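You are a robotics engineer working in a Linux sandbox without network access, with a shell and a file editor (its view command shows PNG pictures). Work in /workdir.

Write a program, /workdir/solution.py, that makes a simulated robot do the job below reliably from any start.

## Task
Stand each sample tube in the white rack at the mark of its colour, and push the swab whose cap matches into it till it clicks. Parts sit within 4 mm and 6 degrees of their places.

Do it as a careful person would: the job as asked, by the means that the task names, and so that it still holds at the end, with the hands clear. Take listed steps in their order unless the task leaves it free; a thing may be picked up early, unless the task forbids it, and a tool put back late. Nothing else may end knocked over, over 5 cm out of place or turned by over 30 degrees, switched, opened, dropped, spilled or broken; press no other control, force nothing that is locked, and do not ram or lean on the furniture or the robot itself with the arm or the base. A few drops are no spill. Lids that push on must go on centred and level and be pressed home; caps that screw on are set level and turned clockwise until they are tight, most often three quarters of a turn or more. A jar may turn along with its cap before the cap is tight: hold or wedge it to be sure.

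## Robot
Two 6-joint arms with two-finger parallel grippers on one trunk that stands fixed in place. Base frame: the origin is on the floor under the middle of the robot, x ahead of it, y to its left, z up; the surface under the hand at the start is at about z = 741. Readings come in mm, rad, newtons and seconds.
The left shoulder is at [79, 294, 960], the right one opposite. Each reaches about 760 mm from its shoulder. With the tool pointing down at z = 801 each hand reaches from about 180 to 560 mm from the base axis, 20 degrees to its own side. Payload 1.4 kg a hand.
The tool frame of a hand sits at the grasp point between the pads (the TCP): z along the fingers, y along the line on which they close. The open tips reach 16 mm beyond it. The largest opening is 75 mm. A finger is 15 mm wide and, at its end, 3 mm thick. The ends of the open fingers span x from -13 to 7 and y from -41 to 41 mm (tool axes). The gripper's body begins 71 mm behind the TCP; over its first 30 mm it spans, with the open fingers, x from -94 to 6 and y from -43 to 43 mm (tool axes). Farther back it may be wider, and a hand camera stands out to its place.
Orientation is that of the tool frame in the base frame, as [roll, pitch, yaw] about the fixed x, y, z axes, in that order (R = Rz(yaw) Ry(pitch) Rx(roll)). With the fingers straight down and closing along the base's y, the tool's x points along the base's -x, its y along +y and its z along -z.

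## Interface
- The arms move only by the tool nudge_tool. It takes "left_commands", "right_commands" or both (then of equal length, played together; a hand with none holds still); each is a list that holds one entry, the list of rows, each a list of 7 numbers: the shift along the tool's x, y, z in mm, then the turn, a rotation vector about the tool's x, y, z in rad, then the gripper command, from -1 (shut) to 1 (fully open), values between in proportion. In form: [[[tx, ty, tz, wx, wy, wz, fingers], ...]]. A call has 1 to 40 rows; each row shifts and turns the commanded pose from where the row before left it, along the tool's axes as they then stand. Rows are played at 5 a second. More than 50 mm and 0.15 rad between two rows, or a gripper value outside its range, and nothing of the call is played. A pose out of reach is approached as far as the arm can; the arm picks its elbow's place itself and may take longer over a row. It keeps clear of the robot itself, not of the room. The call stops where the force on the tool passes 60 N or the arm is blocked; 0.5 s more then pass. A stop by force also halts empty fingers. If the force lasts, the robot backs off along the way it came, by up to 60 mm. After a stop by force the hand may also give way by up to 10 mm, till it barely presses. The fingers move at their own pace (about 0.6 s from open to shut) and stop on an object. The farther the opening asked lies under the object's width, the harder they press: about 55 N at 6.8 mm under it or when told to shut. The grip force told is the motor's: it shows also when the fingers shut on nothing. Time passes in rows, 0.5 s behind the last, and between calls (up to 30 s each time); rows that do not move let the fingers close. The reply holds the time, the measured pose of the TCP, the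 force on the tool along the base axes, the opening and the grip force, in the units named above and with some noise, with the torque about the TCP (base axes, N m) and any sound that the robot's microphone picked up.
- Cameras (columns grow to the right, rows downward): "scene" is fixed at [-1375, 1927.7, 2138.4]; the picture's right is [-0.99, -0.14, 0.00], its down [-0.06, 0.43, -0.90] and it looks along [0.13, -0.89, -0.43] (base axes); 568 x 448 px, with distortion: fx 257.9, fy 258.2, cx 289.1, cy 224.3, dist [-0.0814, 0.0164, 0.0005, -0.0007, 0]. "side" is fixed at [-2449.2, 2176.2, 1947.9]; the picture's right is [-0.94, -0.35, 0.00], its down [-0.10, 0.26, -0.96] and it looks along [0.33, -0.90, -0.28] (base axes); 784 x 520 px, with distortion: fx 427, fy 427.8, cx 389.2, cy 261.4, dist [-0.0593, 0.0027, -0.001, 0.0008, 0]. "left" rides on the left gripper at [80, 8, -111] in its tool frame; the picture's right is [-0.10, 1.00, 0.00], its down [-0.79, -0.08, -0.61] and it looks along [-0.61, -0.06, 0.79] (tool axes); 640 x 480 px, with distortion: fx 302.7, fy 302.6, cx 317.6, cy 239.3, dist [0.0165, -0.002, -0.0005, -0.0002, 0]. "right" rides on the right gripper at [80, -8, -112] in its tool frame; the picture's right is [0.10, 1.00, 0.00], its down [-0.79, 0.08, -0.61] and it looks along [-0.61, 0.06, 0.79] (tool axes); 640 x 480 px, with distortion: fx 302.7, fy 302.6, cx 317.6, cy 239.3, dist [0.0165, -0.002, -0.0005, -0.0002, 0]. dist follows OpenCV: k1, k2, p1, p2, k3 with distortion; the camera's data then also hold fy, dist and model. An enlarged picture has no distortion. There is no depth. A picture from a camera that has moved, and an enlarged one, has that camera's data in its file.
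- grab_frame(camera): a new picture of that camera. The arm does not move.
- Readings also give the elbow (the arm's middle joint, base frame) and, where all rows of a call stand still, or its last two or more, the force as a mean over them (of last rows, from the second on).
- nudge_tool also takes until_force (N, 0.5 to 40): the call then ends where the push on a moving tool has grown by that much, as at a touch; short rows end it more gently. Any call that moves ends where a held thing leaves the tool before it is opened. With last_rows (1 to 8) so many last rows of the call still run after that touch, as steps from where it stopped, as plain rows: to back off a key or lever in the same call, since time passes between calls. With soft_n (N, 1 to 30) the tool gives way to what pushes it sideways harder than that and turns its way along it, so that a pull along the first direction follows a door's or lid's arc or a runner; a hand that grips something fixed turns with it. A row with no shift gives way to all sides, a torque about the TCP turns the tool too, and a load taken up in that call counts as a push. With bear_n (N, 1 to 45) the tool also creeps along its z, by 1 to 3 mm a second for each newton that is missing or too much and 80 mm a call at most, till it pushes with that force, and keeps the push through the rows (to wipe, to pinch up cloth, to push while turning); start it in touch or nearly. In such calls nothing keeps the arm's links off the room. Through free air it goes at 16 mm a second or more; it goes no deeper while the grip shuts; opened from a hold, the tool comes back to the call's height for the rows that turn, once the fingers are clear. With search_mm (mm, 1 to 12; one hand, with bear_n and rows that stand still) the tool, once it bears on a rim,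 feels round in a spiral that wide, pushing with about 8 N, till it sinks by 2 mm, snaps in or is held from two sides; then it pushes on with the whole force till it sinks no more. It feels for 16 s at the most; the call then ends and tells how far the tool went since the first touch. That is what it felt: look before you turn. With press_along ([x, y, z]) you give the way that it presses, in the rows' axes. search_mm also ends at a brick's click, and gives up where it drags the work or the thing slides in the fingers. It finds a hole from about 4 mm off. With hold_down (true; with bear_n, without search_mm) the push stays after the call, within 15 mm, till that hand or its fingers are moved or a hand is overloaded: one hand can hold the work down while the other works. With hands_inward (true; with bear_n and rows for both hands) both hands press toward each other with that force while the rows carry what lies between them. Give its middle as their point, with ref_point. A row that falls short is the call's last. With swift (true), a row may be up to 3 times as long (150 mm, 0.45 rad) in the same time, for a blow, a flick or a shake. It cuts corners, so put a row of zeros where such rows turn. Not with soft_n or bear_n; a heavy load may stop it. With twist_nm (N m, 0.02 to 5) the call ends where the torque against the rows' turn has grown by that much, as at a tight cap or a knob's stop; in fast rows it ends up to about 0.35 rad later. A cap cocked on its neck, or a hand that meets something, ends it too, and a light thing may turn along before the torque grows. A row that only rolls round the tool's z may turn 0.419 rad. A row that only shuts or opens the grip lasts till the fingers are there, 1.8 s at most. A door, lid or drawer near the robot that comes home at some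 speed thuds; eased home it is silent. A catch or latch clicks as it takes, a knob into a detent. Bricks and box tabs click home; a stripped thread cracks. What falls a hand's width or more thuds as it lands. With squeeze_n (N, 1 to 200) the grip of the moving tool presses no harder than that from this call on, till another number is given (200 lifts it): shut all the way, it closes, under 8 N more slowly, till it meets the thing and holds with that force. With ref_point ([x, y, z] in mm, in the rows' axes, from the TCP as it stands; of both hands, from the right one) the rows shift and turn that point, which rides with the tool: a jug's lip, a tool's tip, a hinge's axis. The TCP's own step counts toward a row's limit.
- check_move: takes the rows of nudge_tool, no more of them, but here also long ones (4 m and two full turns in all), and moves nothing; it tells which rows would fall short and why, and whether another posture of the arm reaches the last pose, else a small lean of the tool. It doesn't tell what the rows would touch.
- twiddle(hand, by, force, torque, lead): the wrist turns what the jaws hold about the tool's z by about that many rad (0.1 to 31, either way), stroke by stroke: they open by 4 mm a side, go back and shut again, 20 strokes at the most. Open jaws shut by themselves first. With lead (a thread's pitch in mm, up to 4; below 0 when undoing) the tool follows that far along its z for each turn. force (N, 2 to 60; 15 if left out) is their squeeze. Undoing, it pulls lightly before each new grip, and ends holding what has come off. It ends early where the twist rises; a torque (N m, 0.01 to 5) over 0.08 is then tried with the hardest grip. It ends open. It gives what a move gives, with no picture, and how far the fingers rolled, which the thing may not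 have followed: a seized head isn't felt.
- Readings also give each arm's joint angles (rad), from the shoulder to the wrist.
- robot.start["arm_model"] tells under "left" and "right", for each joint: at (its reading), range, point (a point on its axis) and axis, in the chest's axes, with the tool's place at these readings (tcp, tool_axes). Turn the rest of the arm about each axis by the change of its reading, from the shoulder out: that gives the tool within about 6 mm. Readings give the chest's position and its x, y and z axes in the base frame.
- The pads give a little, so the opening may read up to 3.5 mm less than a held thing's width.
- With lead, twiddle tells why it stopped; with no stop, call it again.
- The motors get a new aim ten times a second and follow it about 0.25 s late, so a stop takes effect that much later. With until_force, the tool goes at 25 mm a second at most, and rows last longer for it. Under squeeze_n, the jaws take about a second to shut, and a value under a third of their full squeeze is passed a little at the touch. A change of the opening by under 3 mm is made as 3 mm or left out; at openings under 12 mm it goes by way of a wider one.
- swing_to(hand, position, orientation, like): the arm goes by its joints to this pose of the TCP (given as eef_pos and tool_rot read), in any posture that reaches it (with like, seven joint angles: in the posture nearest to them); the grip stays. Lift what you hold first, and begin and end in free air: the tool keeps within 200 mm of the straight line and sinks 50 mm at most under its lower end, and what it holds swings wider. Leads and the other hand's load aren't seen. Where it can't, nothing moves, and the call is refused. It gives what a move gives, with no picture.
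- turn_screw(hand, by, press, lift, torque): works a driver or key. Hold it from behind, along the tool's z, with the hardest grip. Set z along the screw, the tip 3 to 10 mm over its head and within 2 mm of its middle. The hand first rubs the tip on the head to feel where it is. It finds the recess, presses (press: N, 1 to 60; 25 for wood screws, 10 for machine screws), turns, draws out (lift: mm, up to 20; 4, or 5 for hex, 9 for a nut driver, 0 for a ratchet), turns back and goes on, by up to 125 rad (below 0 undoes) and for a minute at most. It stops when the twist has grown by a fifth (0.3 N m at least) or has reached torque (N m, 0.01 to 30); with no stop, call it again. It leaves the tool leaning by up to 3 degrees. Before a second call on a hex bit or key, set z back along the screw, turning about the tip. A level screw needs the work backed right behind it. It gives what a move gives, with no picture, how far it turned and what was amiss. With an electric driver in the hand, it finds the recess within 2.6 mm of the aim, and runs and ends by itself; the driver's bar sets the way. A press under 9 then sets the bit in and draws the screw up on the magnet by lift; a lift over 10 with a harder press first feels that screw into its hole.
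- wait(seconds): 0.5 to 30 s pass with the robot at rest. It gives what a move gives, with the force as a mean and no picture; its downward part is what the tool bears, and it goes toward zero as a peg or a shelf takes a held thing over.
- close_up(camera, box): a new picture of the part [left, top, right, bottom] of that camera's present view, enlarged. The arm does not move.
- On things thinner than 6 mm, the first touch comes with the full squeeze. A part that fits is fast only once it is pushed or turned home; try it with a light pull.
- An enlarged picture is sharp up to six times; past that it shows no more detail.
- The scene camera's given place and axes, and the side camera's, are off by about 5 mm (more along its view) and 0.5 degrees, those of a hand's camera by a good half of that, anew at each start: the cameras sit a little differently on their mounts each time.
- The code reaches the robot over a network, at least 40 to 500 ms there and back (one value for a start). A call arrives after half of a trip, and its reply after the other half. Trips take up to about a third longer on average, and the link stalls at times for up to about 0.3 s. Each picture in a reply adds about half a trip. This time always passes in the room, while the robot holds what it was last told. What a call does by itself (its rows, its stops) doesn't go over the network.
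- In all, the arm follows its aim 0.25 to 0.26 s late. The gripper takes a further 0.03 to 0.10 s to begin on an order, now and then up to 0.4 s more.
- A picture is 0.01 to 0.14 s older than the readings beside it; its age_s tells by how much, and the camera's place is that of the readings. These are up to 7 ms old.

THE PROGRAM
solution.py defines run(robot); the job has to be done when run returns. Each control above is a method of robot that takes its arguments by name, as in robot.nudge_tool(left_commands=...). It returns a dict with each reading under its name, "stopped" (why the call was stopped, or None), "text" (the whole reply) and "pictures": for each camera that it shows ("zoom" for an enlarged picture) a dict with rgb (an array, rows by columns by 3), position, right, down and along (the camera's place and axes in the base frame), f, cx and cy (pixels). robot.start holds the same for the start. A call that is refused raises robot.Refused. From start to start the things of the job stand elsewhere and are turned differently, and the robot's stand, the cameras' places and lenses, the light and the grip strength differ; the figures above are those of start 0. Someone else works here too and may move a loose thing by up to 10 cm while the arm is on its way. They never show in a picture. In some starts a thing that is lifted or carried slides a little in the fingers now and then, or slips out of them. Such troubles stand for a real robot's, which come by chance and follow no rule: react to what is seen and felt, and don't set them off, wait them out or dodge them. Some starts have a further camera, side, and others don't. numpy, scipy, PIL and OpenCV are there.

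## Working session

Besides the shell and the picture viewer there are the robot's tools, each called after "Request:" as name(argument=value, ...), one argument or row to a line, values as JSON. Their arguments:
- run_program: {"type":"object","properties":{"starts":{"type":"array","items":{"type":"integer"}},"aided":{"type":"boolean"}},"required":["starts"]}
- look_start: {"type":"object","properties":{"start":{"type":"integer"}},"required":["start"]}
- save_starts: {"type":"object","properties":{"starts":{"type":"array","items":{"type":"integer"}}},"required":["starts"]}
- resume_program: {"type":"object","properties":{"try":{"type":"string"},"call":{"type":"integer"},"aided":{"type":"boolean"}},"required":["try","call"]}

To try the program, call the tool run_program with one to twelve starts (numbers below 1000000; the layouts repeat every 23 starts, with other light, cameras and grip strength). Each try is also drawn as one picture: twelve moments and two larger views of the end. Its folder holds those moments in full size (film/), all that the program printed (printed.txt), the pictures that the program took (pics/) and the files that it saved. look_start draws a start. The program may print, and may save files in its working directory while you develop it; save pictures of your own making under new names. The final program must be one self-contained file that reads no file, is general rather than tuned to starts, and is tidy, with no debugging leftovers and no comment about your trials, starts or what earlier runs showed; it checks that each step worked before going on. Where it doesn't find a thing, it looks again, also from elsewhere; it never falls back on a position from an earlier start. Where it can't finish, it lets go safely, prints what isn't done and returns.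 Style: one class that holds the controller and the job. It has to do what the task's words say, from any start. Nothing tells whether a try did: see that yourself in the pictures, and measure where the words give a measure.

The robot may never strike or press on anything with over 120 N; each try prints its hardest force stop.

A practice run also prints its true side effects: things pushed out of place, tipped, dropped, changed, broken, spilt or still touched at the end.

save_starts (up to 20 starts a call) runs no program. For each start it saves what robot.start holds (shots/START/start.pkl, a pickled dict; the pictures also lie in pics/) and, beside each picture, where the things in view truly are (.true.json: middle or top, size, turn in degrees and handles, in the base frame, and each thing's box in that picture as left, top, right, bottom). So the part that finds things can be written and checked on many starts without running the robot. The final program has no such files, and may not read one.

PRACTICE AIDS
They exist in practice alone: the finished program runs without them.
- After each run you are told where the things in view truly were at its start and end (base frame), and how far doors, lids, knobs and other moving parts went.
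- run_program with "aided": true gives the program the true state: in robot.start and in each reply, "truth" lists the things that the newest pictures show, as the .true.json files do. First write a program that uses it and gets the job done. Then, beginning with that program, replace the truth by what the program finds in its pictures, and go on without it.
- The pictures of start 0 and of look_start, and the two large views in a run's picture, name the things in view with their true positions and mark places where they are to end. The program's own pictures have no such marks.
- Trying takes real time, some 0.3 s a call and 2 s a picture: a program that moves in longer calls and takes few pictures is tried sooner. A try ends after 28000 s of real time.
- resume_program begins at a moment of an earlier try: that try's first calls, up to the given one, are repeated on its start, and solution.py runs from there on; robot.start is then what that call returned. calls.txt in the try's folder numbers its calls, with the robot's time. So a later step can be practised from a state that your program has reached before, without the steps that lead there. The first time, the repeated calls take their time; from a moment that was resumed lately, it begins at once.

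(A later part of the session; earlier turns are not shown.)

Request:
run_program(
  starts=[57,69,95,96,97,98,99,100,101,102,103],
)

```text
start 57: the program ran to its end; ended at 660 s after 439 calls; force stops 0; side effects: none; picture: runs/020_start57/film.png
truly, at the start (base frame, mm): red banded tube middle [387.0, 232.0, 786.0], turned -84.0 degrees; yellow banded tube middle [271.0, 220.0, 786.0], turned -84.0 degrees; green banded tube middle [426.0, 236.0, 786.0], turned -84.0 degrees; blue banded tube middle [310.0, 224.0, 786.0], turned -84.0 degrees; purple banded tube middle [348.0, 228.0, 786.0], turned -84.0 degrees; red capped swab middle [331.0, -264.0, 793.0], turned -57.0 degrees; yellow capped swab middle [428.0, -200.0, 793.0], turned -57.0 degrees; green capped swab middle [363.0, -243.0, 793.0], turned -57.0 degrees; blue capped swab middle [298.0, -286.0, 793.0], turned -57.0 degrees; purple capped swab middle [396.0, -222.0, 793.0], turned -57.0 degrees; grey tube block middle [348.0, 228.0, 753.0], turned -84.0 degrees; swab stand middle [363.0, -243.0, 779.0], turned -57.0 degrees; teal swab middle [458.0, 377.0, 755.0], turned 0.0 degrees; teal swab middle [458.0, 404.0, 755.0], turned 0.0 degrees; oil stained swab middle [458.0, 430.0, 755.0], turned 0.0 degrees; label card middle [316.0, 472.0, 770.0], turned -90.0 degrees
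truly, at the end (base frame, mm): red banded tube middle [428.0, 66.0, 787.0], turned -86.0 degrees; yellow banded tube middle [427.0, 24.0, 786.0], turned -75.0 degrees; green banded tube middle [427.0, -18.0, 787.0], turned -88.0 degrees; blue banded tube middle [427.0, -60.0, 787.0], turned -91.0 degrees; purple banded tube middle [427.0, -102.0, 786.0], turned -82.0 degrees; red capped swab middle [505.0, 42.0, 749.0], turned -57.0 degrees; yellow capped swab middle [427.0, 24.0, 804.0], turned -62.0 degrees; green capped swab middle [427.0, -18.0, 804.0], turned -56.0 degrees; blue capped swab middle [427.0, -60.0, 804.0], turned -53.0 degrees; purple capped swab middle [427.0, -102.0, 804.0], turned -65.0 degrees; label card middle [316.0, 472.0, 770.0], turned -90.0 degrees; label block middle [331.0, 472.0, 754.0], turned -90.0 degrees; swab stand middle [366.0, -241.0, 779.0], turned -57.0 degrees; grey tube block middle [356.0, 226.0, 753.0], turned -84.0 degrees; teal swab middle [458.0, 377.0, 755.0], turned 0.0 degrees; teal swab middle [458.0, 404.0, 755.0], turned 0.0 degrees
Not done: the red swab is not in its place.
done: 9 troubles 1 lost 1

start 69: the program ran to its end; ended at 587 s after 401 calls; force stops 0; side effects: none; picture: runs/020_start69/film.png
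truly, at the start (base frame, mm): red banded tube middle [429.0, 282.0, 791.0], turned -128.0 degrees; yellow banded tube middle [329.0, 359.0, 791.0], turned -128.0 degrees; green banded tube middle [463.0, 256.0, 791.0], turned -128.0 degrees; blue banded tube middle [362.0, 334.0, 791.0], turned -128.0 degrees; purple banded tube middle [396.0, 308.0, 791.0], turned -128.0 degrees; red capped swab middle [362.0, -188.0, 800.0], turned -84.0 degrees; yellow capped swab middle [488.0, -176.0, 800.0], turned -84.0 degrees; green capped swab middle [404.0, -184.0, 800.0], turned -84.0 degrees; blue capped swab middle [320.0, -192.0, 800.0], turned -84.0 degrees; purple capped swab middle [446.0, -180.0, 800.0], turned -84.0 degrees; grey tube block middle [396.0, 308.0, 756.0], turned -128.0 degrees; swab stand middle [404.0, -184.0, 783.0], turned -84.0 degrees; teal swab middle [497.0, 455.0, 756.0], turned -5.0 degrees; sample swab leaflet middle [645.0, 119.0, 874.0], turned -85.0 degrees; teal swab middle [499.0, 480.0, 756.0], turned -5.0 degrees; label card middle [363.0, 558.0, 771.0], turned -95.0 degrees
truly, at the end (base frame, mm): red banded tube middle [441.0, 150.0, 792.0], turned -139.0 degrees; yellow banded tube middle [438.0, 106.0, 792.0], turned -153.0 degrees; green banded tube middle [434.0, 60.0, 792.0], turned -139.0 degrees; blue banded tube middle [431.0, 15.0, 792.0], turned -152.0 degrees; purple banded tube middle [427.0, -30.0, 792.0], turned -142.0 degrees; red capped swab middle [441.0, 150.0, 811.0], turned -75.0 degrees; yellow capped swab middle [438.0, 106.0, 811.0], turned -61.0 degrees; green capped swab middle [434.0, 60.0, 811.0], turned -66.0 degrees; blue capped swab middle [431.0, 15.0, 811.0], turned -73.0 degrees; purple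 capped swab middle [426.0, -30.0, 811.0], turned -93.0 degrees; grey tube block middle [396.0, 308.0, 756.0], turned -128.0 degrees; label card middle [363.0, 558.0, 771.0], turned -95.0 degrees; label block middle [378.0, 557.0, 756.0], turned -95.0 degrees; swab stand middle [404.0, -184.0, 783.0], turned -84.0 degrees; swab rest middle [503.0, 531.0, 748.0], turned -95.0 degrees
done: 10 troubles 2 lost 0

start 95: the program ran to its end; ended at 617 s after 434 calls; force stops 0; side effects: none; picture: runs/020_start95/film.png
truly, at the start (base frame, mm): red banded tube middle [387.0, 152.0, 786.0], turned -33.0 degrees; yellow banded tube middle [318.0, 46.0, 786.0], turned -33.0 degrees; green banded tube middle [410.0, 187.0, 786.0], turned -33.0 degrees; blue banded tube middle [341.0, 81.0, 786.0], turned -33.0 degrees; purple banded tube middle [364.0, 117.0, 786.0], turned -33.0 degrees; red capped swab middle [534.0, -231.0, 794.0], turned -70.0 degrees; green capped swab middle [573.0, -217.0, 794.0], turned -70.0 degrees; blue capped swab middle [494.0, -245.0, 794.0], turned -70.0 degrees; purple capped swab middle [613.0, -202.0, 794.0], turned -70.0 degrees; grey tube block middle [364.0, 117.0, 750.0], turned -33.0 degrees; teal swab middle [290.0, 280.0, 751.0], turned 39.0 degrees; teal swab middle [273.0, 300.0, 751.0], turned 39.0 degrees; oil stained swab middle [257.0, 320.0, 751.0], turned 39.0 degrees; teal swab middle [240.0, 341.0, 751.0], turned 39.0 degrees; swab rest middle [240.0, 341.0, 743.0], turned -51.0 degrees
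truly, at the end (base frame, mm): red banded tube middle [458.0, 23.0, 787.0], turned 3.0 degrees; yellow banded tube middle [487.0, -12.0, 787.0], turned -45.0 degrees; green banded tube middle [515.0, -48.0, 787.0], turned -51.0 degrees; blue banded tube middle [544.0, -83.0, 787.0], turned -58.0 degrees; purple banded tube middle [572.0, -118.0, 787.0], turned -53.0 degrees; red capped swab middle [458.0, 23.0, 805.0], turned -40.0 degrees; yellow capped swab middle [487.0, -12.0, 805.0], turned -40.0 degrees; green capped swab middle [515.0, -48.0, 805.0], turned -46.0 degrees; blue capped swab middle [544.0, -83.0, 805.0], turned -39.0 degrees; purple capped swab middle [572.0, -118.0, 805.0], turned -47.0 degrees; travel case leaflet middle [299.0, 664.0, 869.0], turned -51.0 degrees; grey tube block middle [366.0, 117.0, 750.0], turned -33.0 degrees; swab stand middle [573.0, -217.0, 778.0], turned -70.0 degrees
done: 10 troubles 0 lost 0

start 96: the program ran to its end; ended at 681 s after 427 calls; force stops 0; side effects: none; picture: runs/020_start96/film.png
truly, at the start (base frame, mm): red banded tube middle [480.0, 308.0, 799.0], turned -73.0 degrees; yellow banded tube middle [358.0, 271.0, 799.0], turned -73.0 degrees; green banded tube middle [521.0, 321.0, 799.0], turned -73.0 degrees; blue banded tube middle [399.0, 283.0, 799.0], turned -73.0 degrees; purple banded tube middle [440.0, 296.0, 799.0], turned -73.0 degrees; red capped swab middle [482.0, -190.0, 808.0], turned -76.0 degrees; yellow capped swab middle [606.0, -160.0, 808.0], turned -76.0 degrees; green capped swab middle [523.0, -180.0, 808.0], turned -76.0 degrees; blue capped swab middle [441.0, -200.0, 808.0], turned -76.0 degrees; purple capped swab middle [565.0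, -170.0, 808.0], turned -76.0 degrees; grey tube block middle [440.0, 296.0, 764.0], turned -73.0 degrees; teal swab middle [484.0, 475.0, 764.0], turned 6.0 degrees; label card middle [334.0, 546.0, 779.0], turned -84.0 degrees; teal swab middle [482.0, 499.0, 764.0], turned 6.0 degrees; swab stand middle [523.0, -180.0, 791.0], turned -76.0 degrees; label block middle [349.0, 548.0, 763.0], turned -84.0 degrees
truly, at the end (base frame, mm): red banded tube middle [487.0, 162.0, 800.0], turned -79.0 degrees; yellow banded tube middle [492.0, 116.0, 800.0], turned -69.0 degrees; green banded tube middle [497.0, 71.0, 800.0], turned -84.0 degrees; blue banded tube middle [501.0, 25.0, 800.0], turned -74.0 degrees; purple banded tube middle [506.0, -20.0, 800.0], turned -88.0 degrees; red capped swab middle [487.0, 162.0, 819.0], turned -57.0 degrees; yellow capped swab middle [492.0, 116.0, 819.0], turned -41.0 degrees; green capped swab middle [496.0, 71.0, 819.0], turned -68.0 degrees; blue capped swab middle [501.0, 25.0, 819.0], turned -76.0 degrees; purple capped swab middle [506.0, -20.0, 819.0], turned -85.0 degrees; label card middle [334.0, 546.0, 779.0], turned -84.0 degrees; grey tube block middle [442.0, 296.0, 764.0], turned -73.0 degrees; label block middle [349.0, 548.0, 763.0], turned -84.0 degrees; swab rest middle [477.0, 546.0, 756.0], turned -84.0 degrees; swab stand middle [524.0, -180.0, 791.0], turned -76.0 degrees
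done: 10 troubles 0 lost 0

start 97: the program ran to its end; ended at 640 s after 440 calls; force stops 0; side effects: none; picture: runs/020_start97/film.png
truly, at the start (base frame, mm): red banded tube middle [525.0, 241.0, 792.0], turned -66.0 degrees; yellow banded tube middle [401.0, 185.0, 792.0], turned -66.0 degrees; green banded tube middle [566.0, 260.0, 792.0], turned -66.0 degrees; blue banded tube middle [442.0, 204.0, 792.0], turned -66.0 degrees; purple banded tube middle [483.0, 222.0, 792.0], turned -66.0 degrees; red capped swab middle [358.0, -183.0, 801.0], turned -122.0 degrees; yellow capped swab middle [473.0, -256.0, 801.0], turned -122.0 degrees; green capped swab middle [396.0, -208.0, 801.0], turned -122.0 degrees; blue capped swab middle [320.0, -159.0, 801.0], turned -122.0 degrees; purple capped swab middle [435.0, -232.0, 801.0], turned -122.0 degrees; swab stand middle [396.0, -208.0, 783.0], turned -122.0 degrees; label card middle [361.0, 491.0, 768.0], turned -91.0 degrees; label block middle [376.0, 491.0, 753.0], turned -91.0 degrees; teal swab middle [503.0, 473.0, 752.0], turned -1.0 degrees; teal swab middle [503.0, 498.0, 752.0], turned -1.0 degrees; oil stained swab middle [502.0, 449.0, 752.0], turned -1.0 degrees
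truly, at the end (base frame, mm): red banded tube middle [466.0, 96.0, 793.0], turned -76.0 degrees; yellow banded tube middle [464.0, 47.0, 793.0], turned -56.0 degrees; green banded tube middle [464.0, -1.0, 793.0], turned -78.0 degrees; blue banded tube middle [463.0, -49.0, 793.0], turned -72.0 degrees; purple banded tube middle [462.0, -98.0, 793.0], turned -79.0 degrees; red capped swab middle [466.0, 96.0, 813.0], turned -115.0 degrees; yellow capped swab middle [464.0, 47.0, 813.0], turned -97.0 degrees; green capped swab middle [464.0, -1.0, 813.0], turned -131.0 degrees; blue capped swab middle [463.0, -49.0, 813.0], turned -141.0 degrees; purple capped swab middle [462.0, -98.0, 813.0], turned -128.0 degrees; label card middle [361.0, 491.0, 768.0], turned -91.0 degrees; label block middle [376.0, 491.0, 753.0], turned -91.0 degrees; swab stand middle [397.0, -207.0, 783.0], turned -122.0 degrees; teal swab middle [501.0, 399.0, 752.0], turned -1.0 degrees; teal swab middle [502.0, 424.0, 752.0], turned -1.0 degrees; oil stained swab middle [502.0, 449.0, 752.0], turned -1.0 degrees
done: 10 troubles 0 lost 0

start 98: the program ran to its end; ended at 656 s after 447 calls; force stops 0; side effects: none; picture: runs/020_start98/film.png
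truly, at the start (base frame, mm): red banded tube middle [503.0, 201.0, 783.0], turned -112.0 degrees; yellow banded tube middle [386.0, 249.0, 783.0], turned -112.0 degrees; green banded tube middle [542.0, 185.0, 783.0], turned -112.0 degrees; blue banded tube middle [425.0, 233.0, 783.0], turned -112.0 degrees; purple banded tube middle [464.0, 217.0, 783.0], turned -112.0 degrees; red capped swab middle [478.0, -183.0, 792.0], turned -108.0 degrees; yellow capped swab middle [598.0, -223.0, 792.0], turned -108.0 degrees; green capped swab middle [518.0, -197.0, 792.0], turned -108.0 degrees; blue capped swab middle [438.0, -170.0, 792.0], turned -108.0 degrees; purple capped swab middle [558.0, -210.0, 792.0], turned -108.0 degrees; label card middle [335.0, 466.0, 763.0], turned -84.0 degrees; label block middle [350.0, 467.0, 748.0], turned -84.0 degrees; teal swab middle [475.0, 491.0, 748.0], turned 6.0 degrees; teal swab middle [473.0, 518.0, 748.0], turned 6.0 degrees; teal swab middle [478.0, 465.0, 748.0], turned 6.0 degrees; teal swab middle [470.0, 544.0, 748.0], turned 6.0 degrees
truly, at the end (base frame, mm): red banded tube middle [487.0, 79.0, 784.0], turned -104.0 degrees; yellow banded tube middle [492.0, 35.0, 784.0], turned -106.0 degrees; green banded tube middle [497.0, -11.0, 784.0], turned -107.0 degrees; blue banded tube middle [501.0, -56.0, 784.0], turned -115.0 degrees; purple banded tube middle [505.0, -100.0, 784.0], turned -151.0 degrees; red capped swab middle [487.0, 79.0, 803.0], turned -62.0 degrees; yellow capped swab middle [492.0, 35.0, 803.0], turned -100.0 degrees; green capped swab middle [497.0, -11.0, 803.0], turned -108.0 degrees; blue capped swab middle [501.0, -56.0, 803.0], turned -116.0 degrees; purple capped swab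 middle [506.0, -100.0, 803.0], turned -95.0 degrees; label card middle [335.0, 466.0, 763.0], turned -84.0 degrees; label block middle [350.0, 467.0, 748.0], turned -84.0 degrees; teal swab middle [486.0, 387.0, 748.0], turned 6.0 degrees; teal swab middle [483.0, 413.0, 748.0], turned 6.0 degrees; oil stained swab middle [481.0, 439.0, 747.0], turned 6.0 degrees; teal swab middle [478.0, 465.0, 748.0], turned 6.0 degrees
done: 10 troubles 0 lost 0

start 99: the program ran to its end; ended at 855 s after 497 calls; force stops 0; side effects: none; picture: runs/020_start99/film.png
truly, at the start (base frame, mm): red banded tube middle [535.0, 122.0, 787.0], turned -126.0 degrees; yellow banded tube middle [437.0, 195.0, 787.0], turned -126.0 degrees; green banded tube middle [568.0, 98.0, 787.0], turned -126.0 degrees; blue banded tube middle [470.0, 171.0, 787.0], turned -126.0 degrees; purple banded tube middle [502.0, 147.0, 787.0], turned -126.0 degrees; red capped swab middle [378.0, -273.0, 795.0], turned -125.0 degrees; yellow capped swab middle [478.0, -343.0, 795.0], turned -125.0 degrees; green capped swab middle [411.0, -297.0, 795.0], turned -125.0 degrees; blue capped swab middle [344.0, -250.0, 795.0], turned -125.0 degrees; purple capped swab middle [444.0, -320.0, 795.0], turned -125.0 degrees; label card middle [417.0, 455.0, 769.0], turned -96.0 degrees; label block middle [431.0, 453.0, 753.0], turned -96.0 degrees; swab stand middle [411.0, -297.0, 779.0], turned -125.0 degrees; oil stained swab middle [553.0, 400.0, 754.0], turned -6.0 degrees; teal swab middle [556.0, 425.0, 754.0], turned -6.0 degrees; teal swab middle [551.0, 375.0, 754.0], turned -6.0 degrees
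truly, at the end (base frame, mm): red banded tube middle [484.0, 43.0, 788.0], turned -111.0 degrees; yellow banded tube middle [480.0, -1.0, 788.0], turned -124.0 degrees; green banded tube middle [475.0, -44.0, 788.0], turned -124.0 degrees; blue banded tube middle [471.0, -87.0, 788.0], turned -132.0 degrees; purple banded tube middle [466.0, -131.0, 788.0], turned -169.0 degrees; red capped swab middle [484.0, 43.0, 806.0], turned -128.0 degrees; yellow capped swab middle [480.0, -1.0, 806.0], turned -76.0 degrees; green capped swab middle [475.0, -44.0, 806.0], turned -100.0 degrees; blue capped swab middle [471.0, -87.0, 806.0], turned -127.0 degrees; purple capped swab middle [466.0, -131.0, 806.0], turned -120.0 degrees; swab stand middle [412.0, -296.0, 779.0], turned -125.0 degrees; label card middle [417.0, 455.0, 769.0], turned -96.0 degrees; label block middle [431.0, 453.0, 753.0], turned -96.0 degrees; teal swab middle [548.0, 349.0, 754.0], turned -6.0 degrees; teal swab middle [551.0, 375.0, 754.0], turned -6.0 degrees; oil stained swab middle [553.0, 400.0, 754.0], turned -6.0 degrees
done: 10 troubles 3 lost 0

start 100: the program ran to its end; ended at 735 s after 522 calls; force stops 0; side effects: none; picture: runs/020_start100/film.png
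truly, at the start (base frame, mm): red capped swab middle [457.0, -152.0, 803.0], turned -103.0 degrees; green capped swab middle [495.0, -161.0, 803.0], turned -103.0 degrees; blue capped swab middle [419.0, -144.0, 803.0], turned -103.0 degrees; purple capped swab middle [533.0, -169.0, 803.0], turned -103.0 degrees; label card middle [390.0, 511.0, 780.0], turned -87.0 degrees; label block middle [405.0, 511.0, 764.0], turned -87.0 degrees; teal swab middle [533.0, 503.0, 764.0], turned 3.0 degrees; oil stained swab middle [534.0, 477.0, 764.0], turned 3.0 degrees; teal swab middle [532.0, 528.0, 764.0], turned 3.0 degrees; teal swab middle [535.0, 451.0, 764.0], turned 3.0 degrees; teal swab middle [530.0, 554.0, 764.0], turned 3.0 degrees; swab rest middle [533.0, 503.0, 756.0], turned -87.0 degrees; teal swab middle [537.0, 426.0, 764.0], turned 3.0 degrees; teal swab middle [529.0, 580.0, 764.0], turned 3.0 degrees; swab stand middle [495.0, -161.0, 789.0], turned -103.0 degrees; grey tube block middle [542.0, 223.0, 763.0], turned -109.0 degrees
truly, at the end (base frame, mm): red banded tube middle [522.0, 110.0, 796.0], turned -101.0 degrees; yellow banded tube middle [523.0, 69.0, 796.0], turned -108.0 degrees; green banded tube middle [526.0, 27.0, 796.0], turned -108.0 degrees; blue banded tube middle [528.0, -15.0, 796.0], turned -102.0 degrees; purple banded tube middle [530.0, -56.0, 796.0], turned -109.0 degrees; red capped swab middle [522.0, 110.0, 814.0], turned -56.0 degrees; yellow capped swab middle [523.0, 69.0, 814.0], turned -97.0 degrees; green capped swab middle [526.0, 27.0, 814.0], turned -106.0 degrees; blue capped swab middle [528.0, -14.0, 814.0], turned -117.0 degrees; purple capped swab middle [530.0, -56.0, 814.0], turned -106.0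 degrees; label card middle [390.0, 511.0, 780.0], turned -87.0 degrees; label block middle [405.0, 511.0, 764.0], turned -87.0 degrees; swab rest middle [533.0, 503.0, 756.0], turned -87.0 degrees; grey tube block middle [543.0, 222.0, 763.0], turned -109.0 degrees; swab stand middle [495.0, -160.0, 789.0], turned -103.0 degrees
done: 10 troubles 2 lost 0

start 101: the program ran to its end; ended at 686 s after 436 calls; force stops 0; side effects: none; picture: runs/020_start101/film.png
truly, at the start (base frame, mm): red banded tube middle [390.0, 357.0, 783.0], turned -84.0 degrees; yellow banded tube middle [271.0, 345.0, 783.0], turned -84.0 degrees; green banded tube middle [430.0, 361.0, 783.0], turned -84.0 degrees; blue banded tube middle [311.0, 349.0, 783.0], turned -84.0 degrees; purple banded tube middle [350.0, 353.0, 783.0], turned -84.0 degrees; red capped swab middle [348.0, -91.0, 791.0], turned -79.0 degrees; yellow capped swab middle [466.0, -68.0, 791.0], turned -79.0 degrees; green capped swab middle [388.0, -84.0, 791.0], turned -79.0 degrees; blue capped swab middle [309.0, -99.0, 791.0], turned -79.0 degrees; purple capped swab middle [427.0, -76.0, 791.0], turned -79.0 degrees; grey tube block middle [350.0, 353.0, 749.0], turned -84.0 degrees; swab stand middle [388.0, -84.0, 776.0], turned -79.0 degrees; sample swab leaflet middle [596.0, 199.0, 862.0], turned -83.0 degrees; teal swab middle [398.0, 522.0, 751.0], turned 5.0 degrees; teal swab middle [396.0, 545.0, 751.0], turned 5.0 degrees; label card middle [250.0, 596.0, 765.0], turned -85.0 degrees
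truly, at the end (base frame, mm): red banded tube middle [394.0, 202.0, 784.0], turned -95.0 degrees; yellow banded tube middle [398.0, 158.0, 784.0], turned -100.0 degrees; green banded tube middle [402.0, 116.0, 784.0], turned -101.0 degrees; blue banded tube middle [404.0, 73.0, 784.0], turned -101.0 degrees; purple banded tube middle [408.0, 31.0, 784.0], turned -101.0 degrees; red capped swab middle [394.0, 202.0, 801.0], turned -47.0 degrees; yellow capped swab middle [398.0, 158.0, 801.0], turned -63.0 degrees; green capped swab middle [402.0, 116.0, 801.0], turned -5.0 degrees; blue capped swab middle [404.0, 73.0, 801.0], turned -72.0 degrees; purple capped swab middle [408.0, 30.0, 801.0], turned -97.0 degrees; grey tube block middle [354.0, 354.0, 749.0], turned -84.0 degrees; label card middle [250.0, 596.0, 765.0], turned -85.0 degrees; teal swab middle [398.0, 522.0, 751.0], turned 5.0 degrees; teal swab middle [396.0, 545.0, 751.0], turned 5.0 degrees; label block middle [265.0, 597.0, 750.0], turned -85.0 degrees; oil stained swab middle [394.0, 569.0, 750.0], turned 5.0 degrees
done: 10 troubles 1 lost 0

start 102: the program ran to its end; ended at 640 s after 460 calls; force stops 0; side effects: none; picture: runs/020_start102/film.png
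truly, at the start (base frame, mm): red banded tube middle [395.0, 303.0, 781.0], turned -61.0 degrees; yellow banded tube middle [287.0, 243.0, 781.0], turned -61.0 degrees; green banded tube middle [432.0, 322.0, 781.0], turned -61.0 degrees; blue banded tube middle [323.0, 263.0, 781.0], turned -61.0 degrees; purple banded tube middle [359.0, 283.0, 781.0], turned -61.0 degrees; red capped swab middle [379.0, -130.0, 790.0], turned -100.0 degrees; yellow capped swab middle [500.0, -152.0, 790.0], turned -100.0 degrees; green capped swab middle [419.0, -137.0, 790.0], turned -100.0 degrees; blue capped swab middle [338.0, -122.0, 790.0], turned -100.0 degrees; purple capped swab middle [460.0, -145.0, 790.0], turned -100.0 degrees; grey tube block middle [359.0, 283.0, 747.0], turned -61.0 degrees; sample swab leaflet middle [600.0, 182.0, 862.0], turned -89.0 degrees; swab stand middle [419.0, -137.0, 774.0], turned -100.0 degrees; teal swab middle [446.0, 494.0, 748.0], turned 4.0 degrees; teal swab middle [445.0, 518.0, 748.0], turned 4.0 degrees; label card middle [299.0, 571.0, 763.0], turned -86.0 degrees
truly, at the end (base frame, mm): red banded tube middle [437.0, 177.0, 782.0], turned -68.0 degrees; yellow banded tube middle [440.0, 133.0, 782.0], turned -49.0 degrees; green banded tube middle [443.0, 89.0, 782.0], turned -73.0 degrees; blue banded tube middle [446.0, 45.0, 782.0], turned -44.0 degrees; purple banded tube middle [449.0, 1.0, 782.0], turned -70.0 degrees; red capped swab middle [437.0, 177.0, 800.0], turned -49.0 degrees; yellow capped swab middle [440.0, 133.0, 800.0], turned -70.0 degrees; green capped swab middle [443.0, 89.0, 800.0], turned -108.0 degrees; blue capped swab middle [446.0, 45.0, 800.0], turned -112.0 degrees; purple capped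 swab middle [449.0, 1.0, 800.0], turned -106.0 degrees; grey tube block middle [361.0, 283.0, 747.0], turned -61.0 degrees; label card middle [299.0, 571.0, 763.0], turned -86.0 degrees; label block middle [314.0, 572.0, 747.0], turned -86.0 degrees; swab rest middle [442.0, 565.0, 740.0], turned -86.0 degrees; swab stand middle [420.0, -136.0, 774.0], turned -100.0 degrees; sample swab leaflet middle [600.0, 182.0, 862.0], turned -89.0 degrees
done: 10 troubles 2 lost 0

start 103: the program ran to its end; ended at 689 s after 460 calls; force stops 0; side effects: none; picture: runs/020_start103/film.png
truly, at the start (base frame, mm): red banded tube middle [387.0, 232.0, 786.0], turned -84.0 degrees; yellow banded tube middle [271.0, 220.0, 786.0], turned -84.0 degrees; green banded tube middle [426.0, 236.0, 786.0], turned -84.0 degrees; blue banded tube middle [310.0, 224.0, 786.0], turned -84.0 degrees; purple banded tube middle [348.0, 228.0, 786.0], turned -84.0 degrees; red capped swab middle [331.0, -264.0, 793.0], turned -57.0 degrees; yellow capped swab middle [428.0, -200.0, 793.0], turned -57.0 degrees; green capped swab middle [363.0, -243.0, 793.0], turned -57.0 degrees; blue capped swab middle [298.0, -286.0, 793.0], turned -57.0 degrees; purple capped swab middle [396.0, -222.0, 793.0], turned -57.0 degrees; swab stand middle [363.0, -243.0, 779.0], turned -57.0 degrees; grey tube block middle [348.0, 228.0, 753.0], turned -84.0 degrees; teal swab middle [458.0, 377.0, 755.0], turned 0.0 degrees; teal swab middle [458.0, 404.0, 755.0], turned 0.0 degrees; sample swab leaflet middle [675.0, -94.0, 862.0], turned -76.0 degrees; label card middle [316.0, 472.0, 770.0], turned -90.0 degrees
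truly, at the end (base frame, mm): red banded tube middle [428.0, 66.0, 786.0], turned -88.0 degrees; yellow banded tube middle [427.0, 24.0, 787.0], turned -84.0 degrees; green banded tube middle [427.0, -18.0, 787.0], turned -88.0 degrees; blue banded tube middle [427.0, -60.0, 787.0], turned -85.0 degrees; purple banded tube middle [427.0, -101.0, 786.0], turned -83.0 degrees; red capped swab middle [428.0, 66.0, 804.0], turned -46.0 degrees; yellow capped swab middle [427.0, 23.0, 804.0], turned -54.0 degrees; green capped swab middle [427.0, -18.0, 804.0], turned -65.0 degrees; blue capped swab middle [427.0, -60.0, 804.0], turned -51.0 degrees; purple capped swab middle [427.0, -101.0, 804.0], turned -65.0 degrees; label card middle [316.0, 472.0, 770.0], turned -90.0 degrees; label block middle [331.0, 472.0, 754.0], turned -90.0 degrees; swab stand middle [365.0, -243.0, 779.0], turned -56.0 degrees; grey tube block middle [352.0, 227.0, 753.0], turned -84.0 degrees; swab rest middle [458.0, 457.0, 747.0], turned -90.0 degrees
done: 10 troubles 0 lost 0
```

```bash
cd /workdir && grep -n -E "TROUBLE|LOST|reply" runs/020_start*/notes.txt | grep -v "heard: snap" | cut -c1-200; grep -n -B8 -A22 LOST runs/020_start57/notes.txt | cut -c1-200
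```

```text
runs/020_start100/notes.txt:35:[56 89s] reply ["stopped in row 16 (left hand): the force on the tool changed by as much as was asked; the commanded pose now lies on the row's line, as far along as the
runs/020_start100/notes.txt:74:[97 143s] reply ["stopped in row 7 (left hand): the force on the tool changed by as much as was asked; the commanded pose now lies on the row's line, as far along as the
runs/020_start100/notes.txt:77:[99 147s] TROUBLE finish blue tube True
runs/020_start100/notes.txt:88:[108 155s] reply ["stopped in row 16 (left hand): the force on the tool changed by as much as was asked; the commanded pose now lies on the row's line, as far along as t
runs/020_start100/notes.txt:126:[154 214s] reply ["stopped in row 17 (left hand): the force on the tool changed by as much as was asked; the commanded pose now lies on the row's line, as far along as 
runs/020_start100/notes.txt:144:[176 246s] reply ["stopped in row 15 (left hand): the force on the tool changed by as much as was asked; the commanded pose now lies on the row's line, as far along as 
runs/020_start100/notes.txt:165:[201 284s] reply ["stopped in row 15 (left hand): the force on the tool changed by as much as was asked; the commanded pose now lies on the row's line, as far along as 
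runs/020_start100/notes.txt:244:[300 419s] TROUBLE plug
runs/020_start101/notes.txt:30:[47 81s] reply ["stopped in row 16 (left hand): the force on the tool changed by as much as was asked; the commanded pose now lies on the row's line, as far along as the
runs/020_start101/notes.txt:49:[70 117s] reply ["stopped in row 15 (left hand): the force on the tool changed by as much as was asked; the commanded pose now lies on the row's line, as far along as th
runs/020_start101/notes.txt:77:[100 164s] reply ["stopped in row 15 (left hand): the force on the tool changed by as much as was asked; the commanded pose now lies on the row's line, as far along as t
runs/020_start101/notes.txt:97:[124 202s] reply ["stopped in row 16 (left hand): the force on the tool changed by as much as was asked; the commanded pose now lies on the row's line, as far along as t
runs/020_start101/notes.txt:123:[157 254s] reply ["stopped in row 15 (left hand): the force on the tool changed by as much as was asked; the commanded pose now lies on the row's line, as far along as 
runs/020_start101/notes.txt:318:[358 566s] TROUBLE plug
runs/020_start102/notes.txt:29:[46 73s] reply ["stopped in row 16 (left hand): the force on the tool changed by as much as was asked; the commanded pose now lies on the row's line, as far along as the
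runs/020_start102/notes.txt:51:[72 111s] reply ["stopped in row 17 (left hand): the force on the tool changed by as much as was asked; the commanded pose now lies on the row's line, as far along as th
runs/020_start102/notes.txt:71:[96 146s] reply ["stopped in row 15 (left hand): the force on the tool changed by as much as was asked; the commanded pose now lies on the row's line, as far along as th
runs/020_start102/notes.txt:93:[122 183s] reply ["stopped in row 16 (left hand): the force on the tool changed by as much as was asked; the commanded pose now lies on the row's line, as far along as t
runs/020_start102/notes.txt:99:[142 204s] TROUBLE not there yellow tube
runs/020_start102/notes.txt:104:[159 226s] reply ["right hand out of reach, approached as far as the arm can: row 6 (row 6: the arm would meet the robot's body; short by 11.0 mm and 0.035 rad)"] None
runs/020_start102/notes.txt:130:[188 265s] reply ["stopped in row 16 (left hand): the force on the tool changed by as much as was asked; the commanded pose now lies on the row's line, as far along as 
runs/020_start102/notes.txt:174:[233 328s] TROUBLE plug
runs/020_start103/notes.txt:28:[45 76s] reply ["stopped in row 12 (left hand): the force on the tool changed by as much as was asked; the commanded pose now lies on the row's line, as far along as the
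runs/020_start103/notes.txt:55:[74 120s] reply ["stopped in row 15 (left hand): the force on the tool changed by as much as was asked; the commanded pose now lies on the row's line, as far along as th
runs/020_start103/notes.txt:97:[117 184s] reply ["stopped in row 6 (left hand): the force on the tool changed by as much as was asked; the commanded pose now lies on the row's line, as far along as th
runs/020_start103/notes.txt:100:[119 186s] reply ["stopped in row 14 (left hand): the force on the tool changed by as much as was asked; the commanded pose now lies on the row's line, as far along as 
runs/020_start103/notes.txt:122:[145 227s] reply ["stopped in row 16 (left hand): the force on the tool changed by as much as was asked; the commanded pose now lies on the row's line, as far along as 
runs/020_start103/notes.txt:158:[181 280s] reply ["stopped in row 16 (left hand): the force on the tool changed by as much as was asked; the commanded pose now lies on the row's line, as far along as 
runs/020_start57/notes.txt:35:[50 82s] reply ["stopped in row 16 (left hand): the force on the tool changed by as much as was asked; the commanded pose now lies on the row's line, as far along as the 
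runs/020_start57/notes.txt:57:[76 122s] reply ["stopped in row 16 (left hand): the force on the tool changed by as much as was asked; the commanded pose now lies on the row's line, as far along as the
runs/020_start57/notes.txt:78:[105 162s] reply ["stopped in row 16 (left hand): the force on the tool changed by as much as was asked; the commanded pose now lies on the row's line, as far along as th
runs/020_start57/notes.txt:106:[135 208s] reply ["stopped in row 15 (left hand): the force on the tool changed by as much as was asked; the commanded pose now lies on the row's line, as far along as t
runs/020_start57/notes.txt:142:[172 262s] reply ["stopped in row 17 (left hand): the force on the tool changed by as much as was asked; the commanded pose now lies on the row's line, as far along as t
runs/020_start57/notes.txt:196:[233 352s] reply ['heard: thud', 'stopped in row 19 (right hand): the held thing left the tool; the commanded pose is now the measured one'] None
runs/020_start57/notes.txt:197:[233 356s] TROUBLE finish red swab True
runs/020_start57/notes.txt:198:[233 356s] LOST red swab 0.6
runs/020_start69/notes.txt:30:[47 76s] reply ["stopped in row 16 (left hand): the force on the tool changed by as much as was asked; the commanded pose now lies on the row's line, as far along as the 
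runs/020_start69/notes.txt:53:[74 117s] reply ["stopped in row 16 (left hand): the force on the tool changed by as much as was asked; the commanded pose now lies on the row's line, as far along as the
runs/020_start69/notes.txt:75:[100 158s] reply ["stopped in row 17 (left hand): the force on the tool changed by as much as was asked; the commanded pose now lies on the row's line, as far along as th
runs/020_start69/notes.txt:96:[125 194s] reply ["stopped in row 15 (left hand): the force on the tool changed by as much as was asked; the commanded pose now lies on the row's line, as far along as th
runs/020_start69/notes.txt:118:[151 232s] reply ["stopped in row 16 (left hand): the force on the tool changed by as much as was asked; the commanded pose now lies on the row's line, as far along as t
runs/020_start69/notes.txt:232:[266 394s] TROUBLE plug
runs/020_start69/notes.txt:325:[350 509s] TROUBLE plug
runs/020_start95/notes.txt:28:[49 72s] reply ["stopped in row 16 (right hand): the force on the tool changed by as much as was asked; the commanded pose now lies on the row's line, as far along as the
runs/020_start95/notes.txt:46:[76 105s] reply ["stopped in row 16 (right hand): the force on the tool changed by as much as was asked; the commanded pose now lies on the row's line, as far along as th
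runs/020_start95/notes.txt:68:[103 144s] reply ["stopped in row 17 (right hand): the force on the tool changed by as much as was asked; the commanded pose now lies on the row's line, as far along as t
runs/020_start95/notes.txt:93:[132 188s] reply ["stopped in row 16 (left hand): the force on the tool changed by as much as was asked; the commanded pose now lies on the row's line, as far along as th
runs/020_start95/notes.txt:114:[171 237s] reply ["stopped in row 16 (right hand): the force on the tool changed by as much as was asked; the commanded pose now lies on the row's line, as far along as 
runs/020_start96/notes.txt:39:[52 88s] reply ["stopped in row 17 (left hand): the force on the tool changed by as much as was asked; the commanded pose now lies on the row's line, as far along as the 
runs/020_start96/notes.txt:61:[78 130s] reply ["stopped in row 17 (left hand): the force on the tool changed by as much as was asked; the commanded pose now lies on the row's line, as far along as the
runs/020_start96/notes.txt:81:[104 172s] reply ["stopped in row 17 (left hand): the force on the tool changed by as much as was asked; the commanded pose now lies on the row's line, as far along as th
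runs/020_start96/notes.txt:103:[130 215s] reply ["stopped in row 16 (left hand): the force on the tool changed by as much as was asked; the commanded pose now lies on the row's line, as far along as t
runs/020_start96/notes.txt:124:[155 254s] reply ["stopped in row 16 (left hand): the force on the tool changed by as much as was asked; the commanded pose now lies on the row's line, as far along as t
runs/020_start97/notes.txt:30:[56 93s] reply ["stopped in row 17 (left hand): the force on the tool changed by as much as was asked; the commanded pose now lies on the row's line, as far along as the 
runs/020_start97/notes.txt:52:[84 133s] reply ["stopped in row 17 (left hand): the force on the tool changed by as much as was asked; the commanded pose now lies on the row's line, as far along as the
runs/020_start97/notes.txt:73:[114 174s] reply ["stopped in row 17 (left hand): the force on the tool changed by as much as was asked; the commanded pose now lies on the row's line, as far along as th
runs/020_start97/notes.txt:97:[140 212s] reply ["stopped in row 17 (left hand): the force on the tool changed by as much as was asked; the commanded pose now lies on the row's line, as far along as th
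runs/020_start97/notes.txt:119:[166 251s] reply ["stopped in row 17 (left hand): the force on the tool changed by as much as was asked; the commanded pose now lies on the row's line, as far along as t
runs/020_start98/notes.txt:31:[48 80s] reply ["stopped in row 16 (left hand): the force on the tool changed by as much as was asked; the commanded pose now lies on the row's line, as far along as the 
runs/020_start98/notes.txt:56:[81 127s] reply ["stopped in row 17 (left hand): the force on the tool changed by as much as was asked; the commanded pose now lies on the row's line, as far along as the
runs/020_start98/notes.txt:76:[115 169s] reply ["stopped in row 16 (left hand): the force on the tool changed by as much as was asked; the commanded pose now lies on the row's line, as far along as th
runs/020_start98/notes.txt:97:[140 208s] reply ["stopped in row 16 (left hand): the force on the tool changed by as much as was asked; the commanded pose now lies on the row's line, as far along as th
runs/020_start98/notes.txt:118:[166 246s] reply ["stopped in row 17 (left hand): the force on the tool changed by as much as was asked; the commanded pose now lies on the row's line, as far along as t
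runs/020_start99/notes.txt:39:[54 102s] reply ["stopped in row 17 (left hand): the force on the tool changed by as much as was asked; the commanded pose now lies on the row's line, as far along as the
runs/020_start99/notes.txt:63:[84 152s] reply ["stopped in row 16 (left hand): the force on the tool changed by as much as was asked; the commanded pose now lies on the row's line, as far along as the
runs/020_start99/notes.txt:95:[127 220s] reply ["stopped in row 17 (left hand): the force on the tool changed by as much as was asked; the commanded pose now lies on the row's line, as far along as th
runs/020_start99/notes.txt:118:[154 268s] reply ["stopped in row 17 (left hand): the force on the tool changed by as much as was asked; the commanded pose now lies on the row's line, as far along as t
runs/020_start99/notes.txt:157:[193 335s] reply ["stopped in row 17 (left hand): the force on the tool changed by as much as was asked; the commanded pose now lies on the row's line, as far along as t
runs/020_start99/notes.txt:211:[253 442s] reply ["right hand out of reach, approached as far as the arm can: row 3 (row 3: the arm can't take that pose from this posture; short by 6.0 mm and 0.0 rad)"
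runs/020_start99/notes.txt:216:[255 444s] reply ["right hand out of reach, approached as far as the arm can: row 1 (row 1: the arm can't take that pose from this posture; short by 7.0 mm and 0.035 rad
runs/020_start99/notes.txt:221:[257 446s] reply ["right hand out of reach, approached as far as the arm can: row 1 (row 1: the arm can't take that pose from this posture; short by 9.0 mm and 0.017 rad
runs/020_start99/notes.txt:237:[270 470s] TROUBLE plug
runs/020_start99/notes.txt:240:[273 473s] reply ['right hand out of reach, approached as far as the arm can: row 12 (row 12: joint 4 at its end (1 is at the shoulder); short by 8.0 mm and 0.0 rad)'] N
runs/020_start99/notes.txt:241:[273 476s] TROUBLE finish red swab True
runs/020_start99/notes.txt:280:[300 520s] TROUBLE plug
190-[223 337s] settle 1 [ 1.57  1.05 -0.92] [-0.08 -0.82  0.13]
191-[224 339s] settle 2 [1.16 0.49 0.89] [-0.08 -0.82  0.02]
192-[226 342s] sight red swab 29 0.91 [ 0.52  0.56 -0.31] [ 323.51 -267.33  841.62] [0.14 0.67]
193-[226 342s] settle 0 [ 0.08  1.16 -2.98] [-0.1  -0.81  0.05]
194-[227 343s] settle 1 [-0.73 -0.29  0.2 ] [-0.05 -0.92 -0.18]
195-[230 350s] grip red swab 41 0.91 1 [-2.9   0.33 -0.81] lean [24.77  0.17] w 14.4
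196-[233 352s] reply ['heard: thud', 'stopped in row 19 (right hand): the held thing left the tool; the commanded pose is now the measured one'] None
197-[233 356s] TROUBLE finish red swab True
198:[233 356s] LOST red swab 0.6
199-[241 372s] store red swab 0 False 0
200-[244 376s] store red swab 0 False 0
201-[247 380s] store red swab 0 False 0
202-[252 390s] store red swab 0 False 0
203-[255 394s] store red swab 0 False 0
204-[260 403s] store red swab 0 False 0
205-[263 408s] store red swab 2 (array([456.94,   5.96, 752.37]), array([-0.82, -0.57, -0.03])) 1
206-[268 417s] store red swab 0 False 0
207-[271 421s] store red swab 0 False 0
208-[273 421s] PICK green swab right 25 False 10 
209-[276 426s] sight green swab 31 0.97 [ 0.87  4.74 -0.67] [ 356.73 -244.89  841.57] [-0.29  0.12]
210-[276 426s] settle 0 [  1.82   6.3  -11.57] [ 0.17 -0.49  0.03]
211-[277 427s] settle 1 [-2.41 -1.75 -3.05] [ 0.29 -0.16 -0.15]
212-[278 429s] settle 2 [1.13 1.3  0.23] [ 0.29 -0.21  0.19]
213-[280 432s] sight green swab 29 0.91 [ 0.29 -0.28 -0.73] [ 357.02 -245.17  840.84] [ 0.1  -0.01]
214-[280 432s] settle 0 [-0.71  0.16 -1.52] [ 0.27 -0.1   0.19]
215-[281 433s] settle 1 [ 0.9  -0.14 -0.14] [ 0.27 -0.11  0.08]
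216-[284 441s] grip green swab 42 0.95 1 [-4.76  0.16 -0.87] lean [25.64 -0.17] w 14.4
217-[288 446s] grip green swab 41 0.93 1 [-4.48  0.15 -1.23] lean [25.43 -0.23] w 14.4
218-[288 446s] sight green tube 32 0.68 [-0.45  0.05  0.56] [421.08 -21.13 828.87] [-0.22  0.08]
219-[288 446s] settle 0 [12.6   0.57 -0.5 ] [-0.02 -0.15 -0.36]
220-[289 448s] settle 1 [-0.07 -0.44 -2.48] [-0.15 -0.06  0.56]
```

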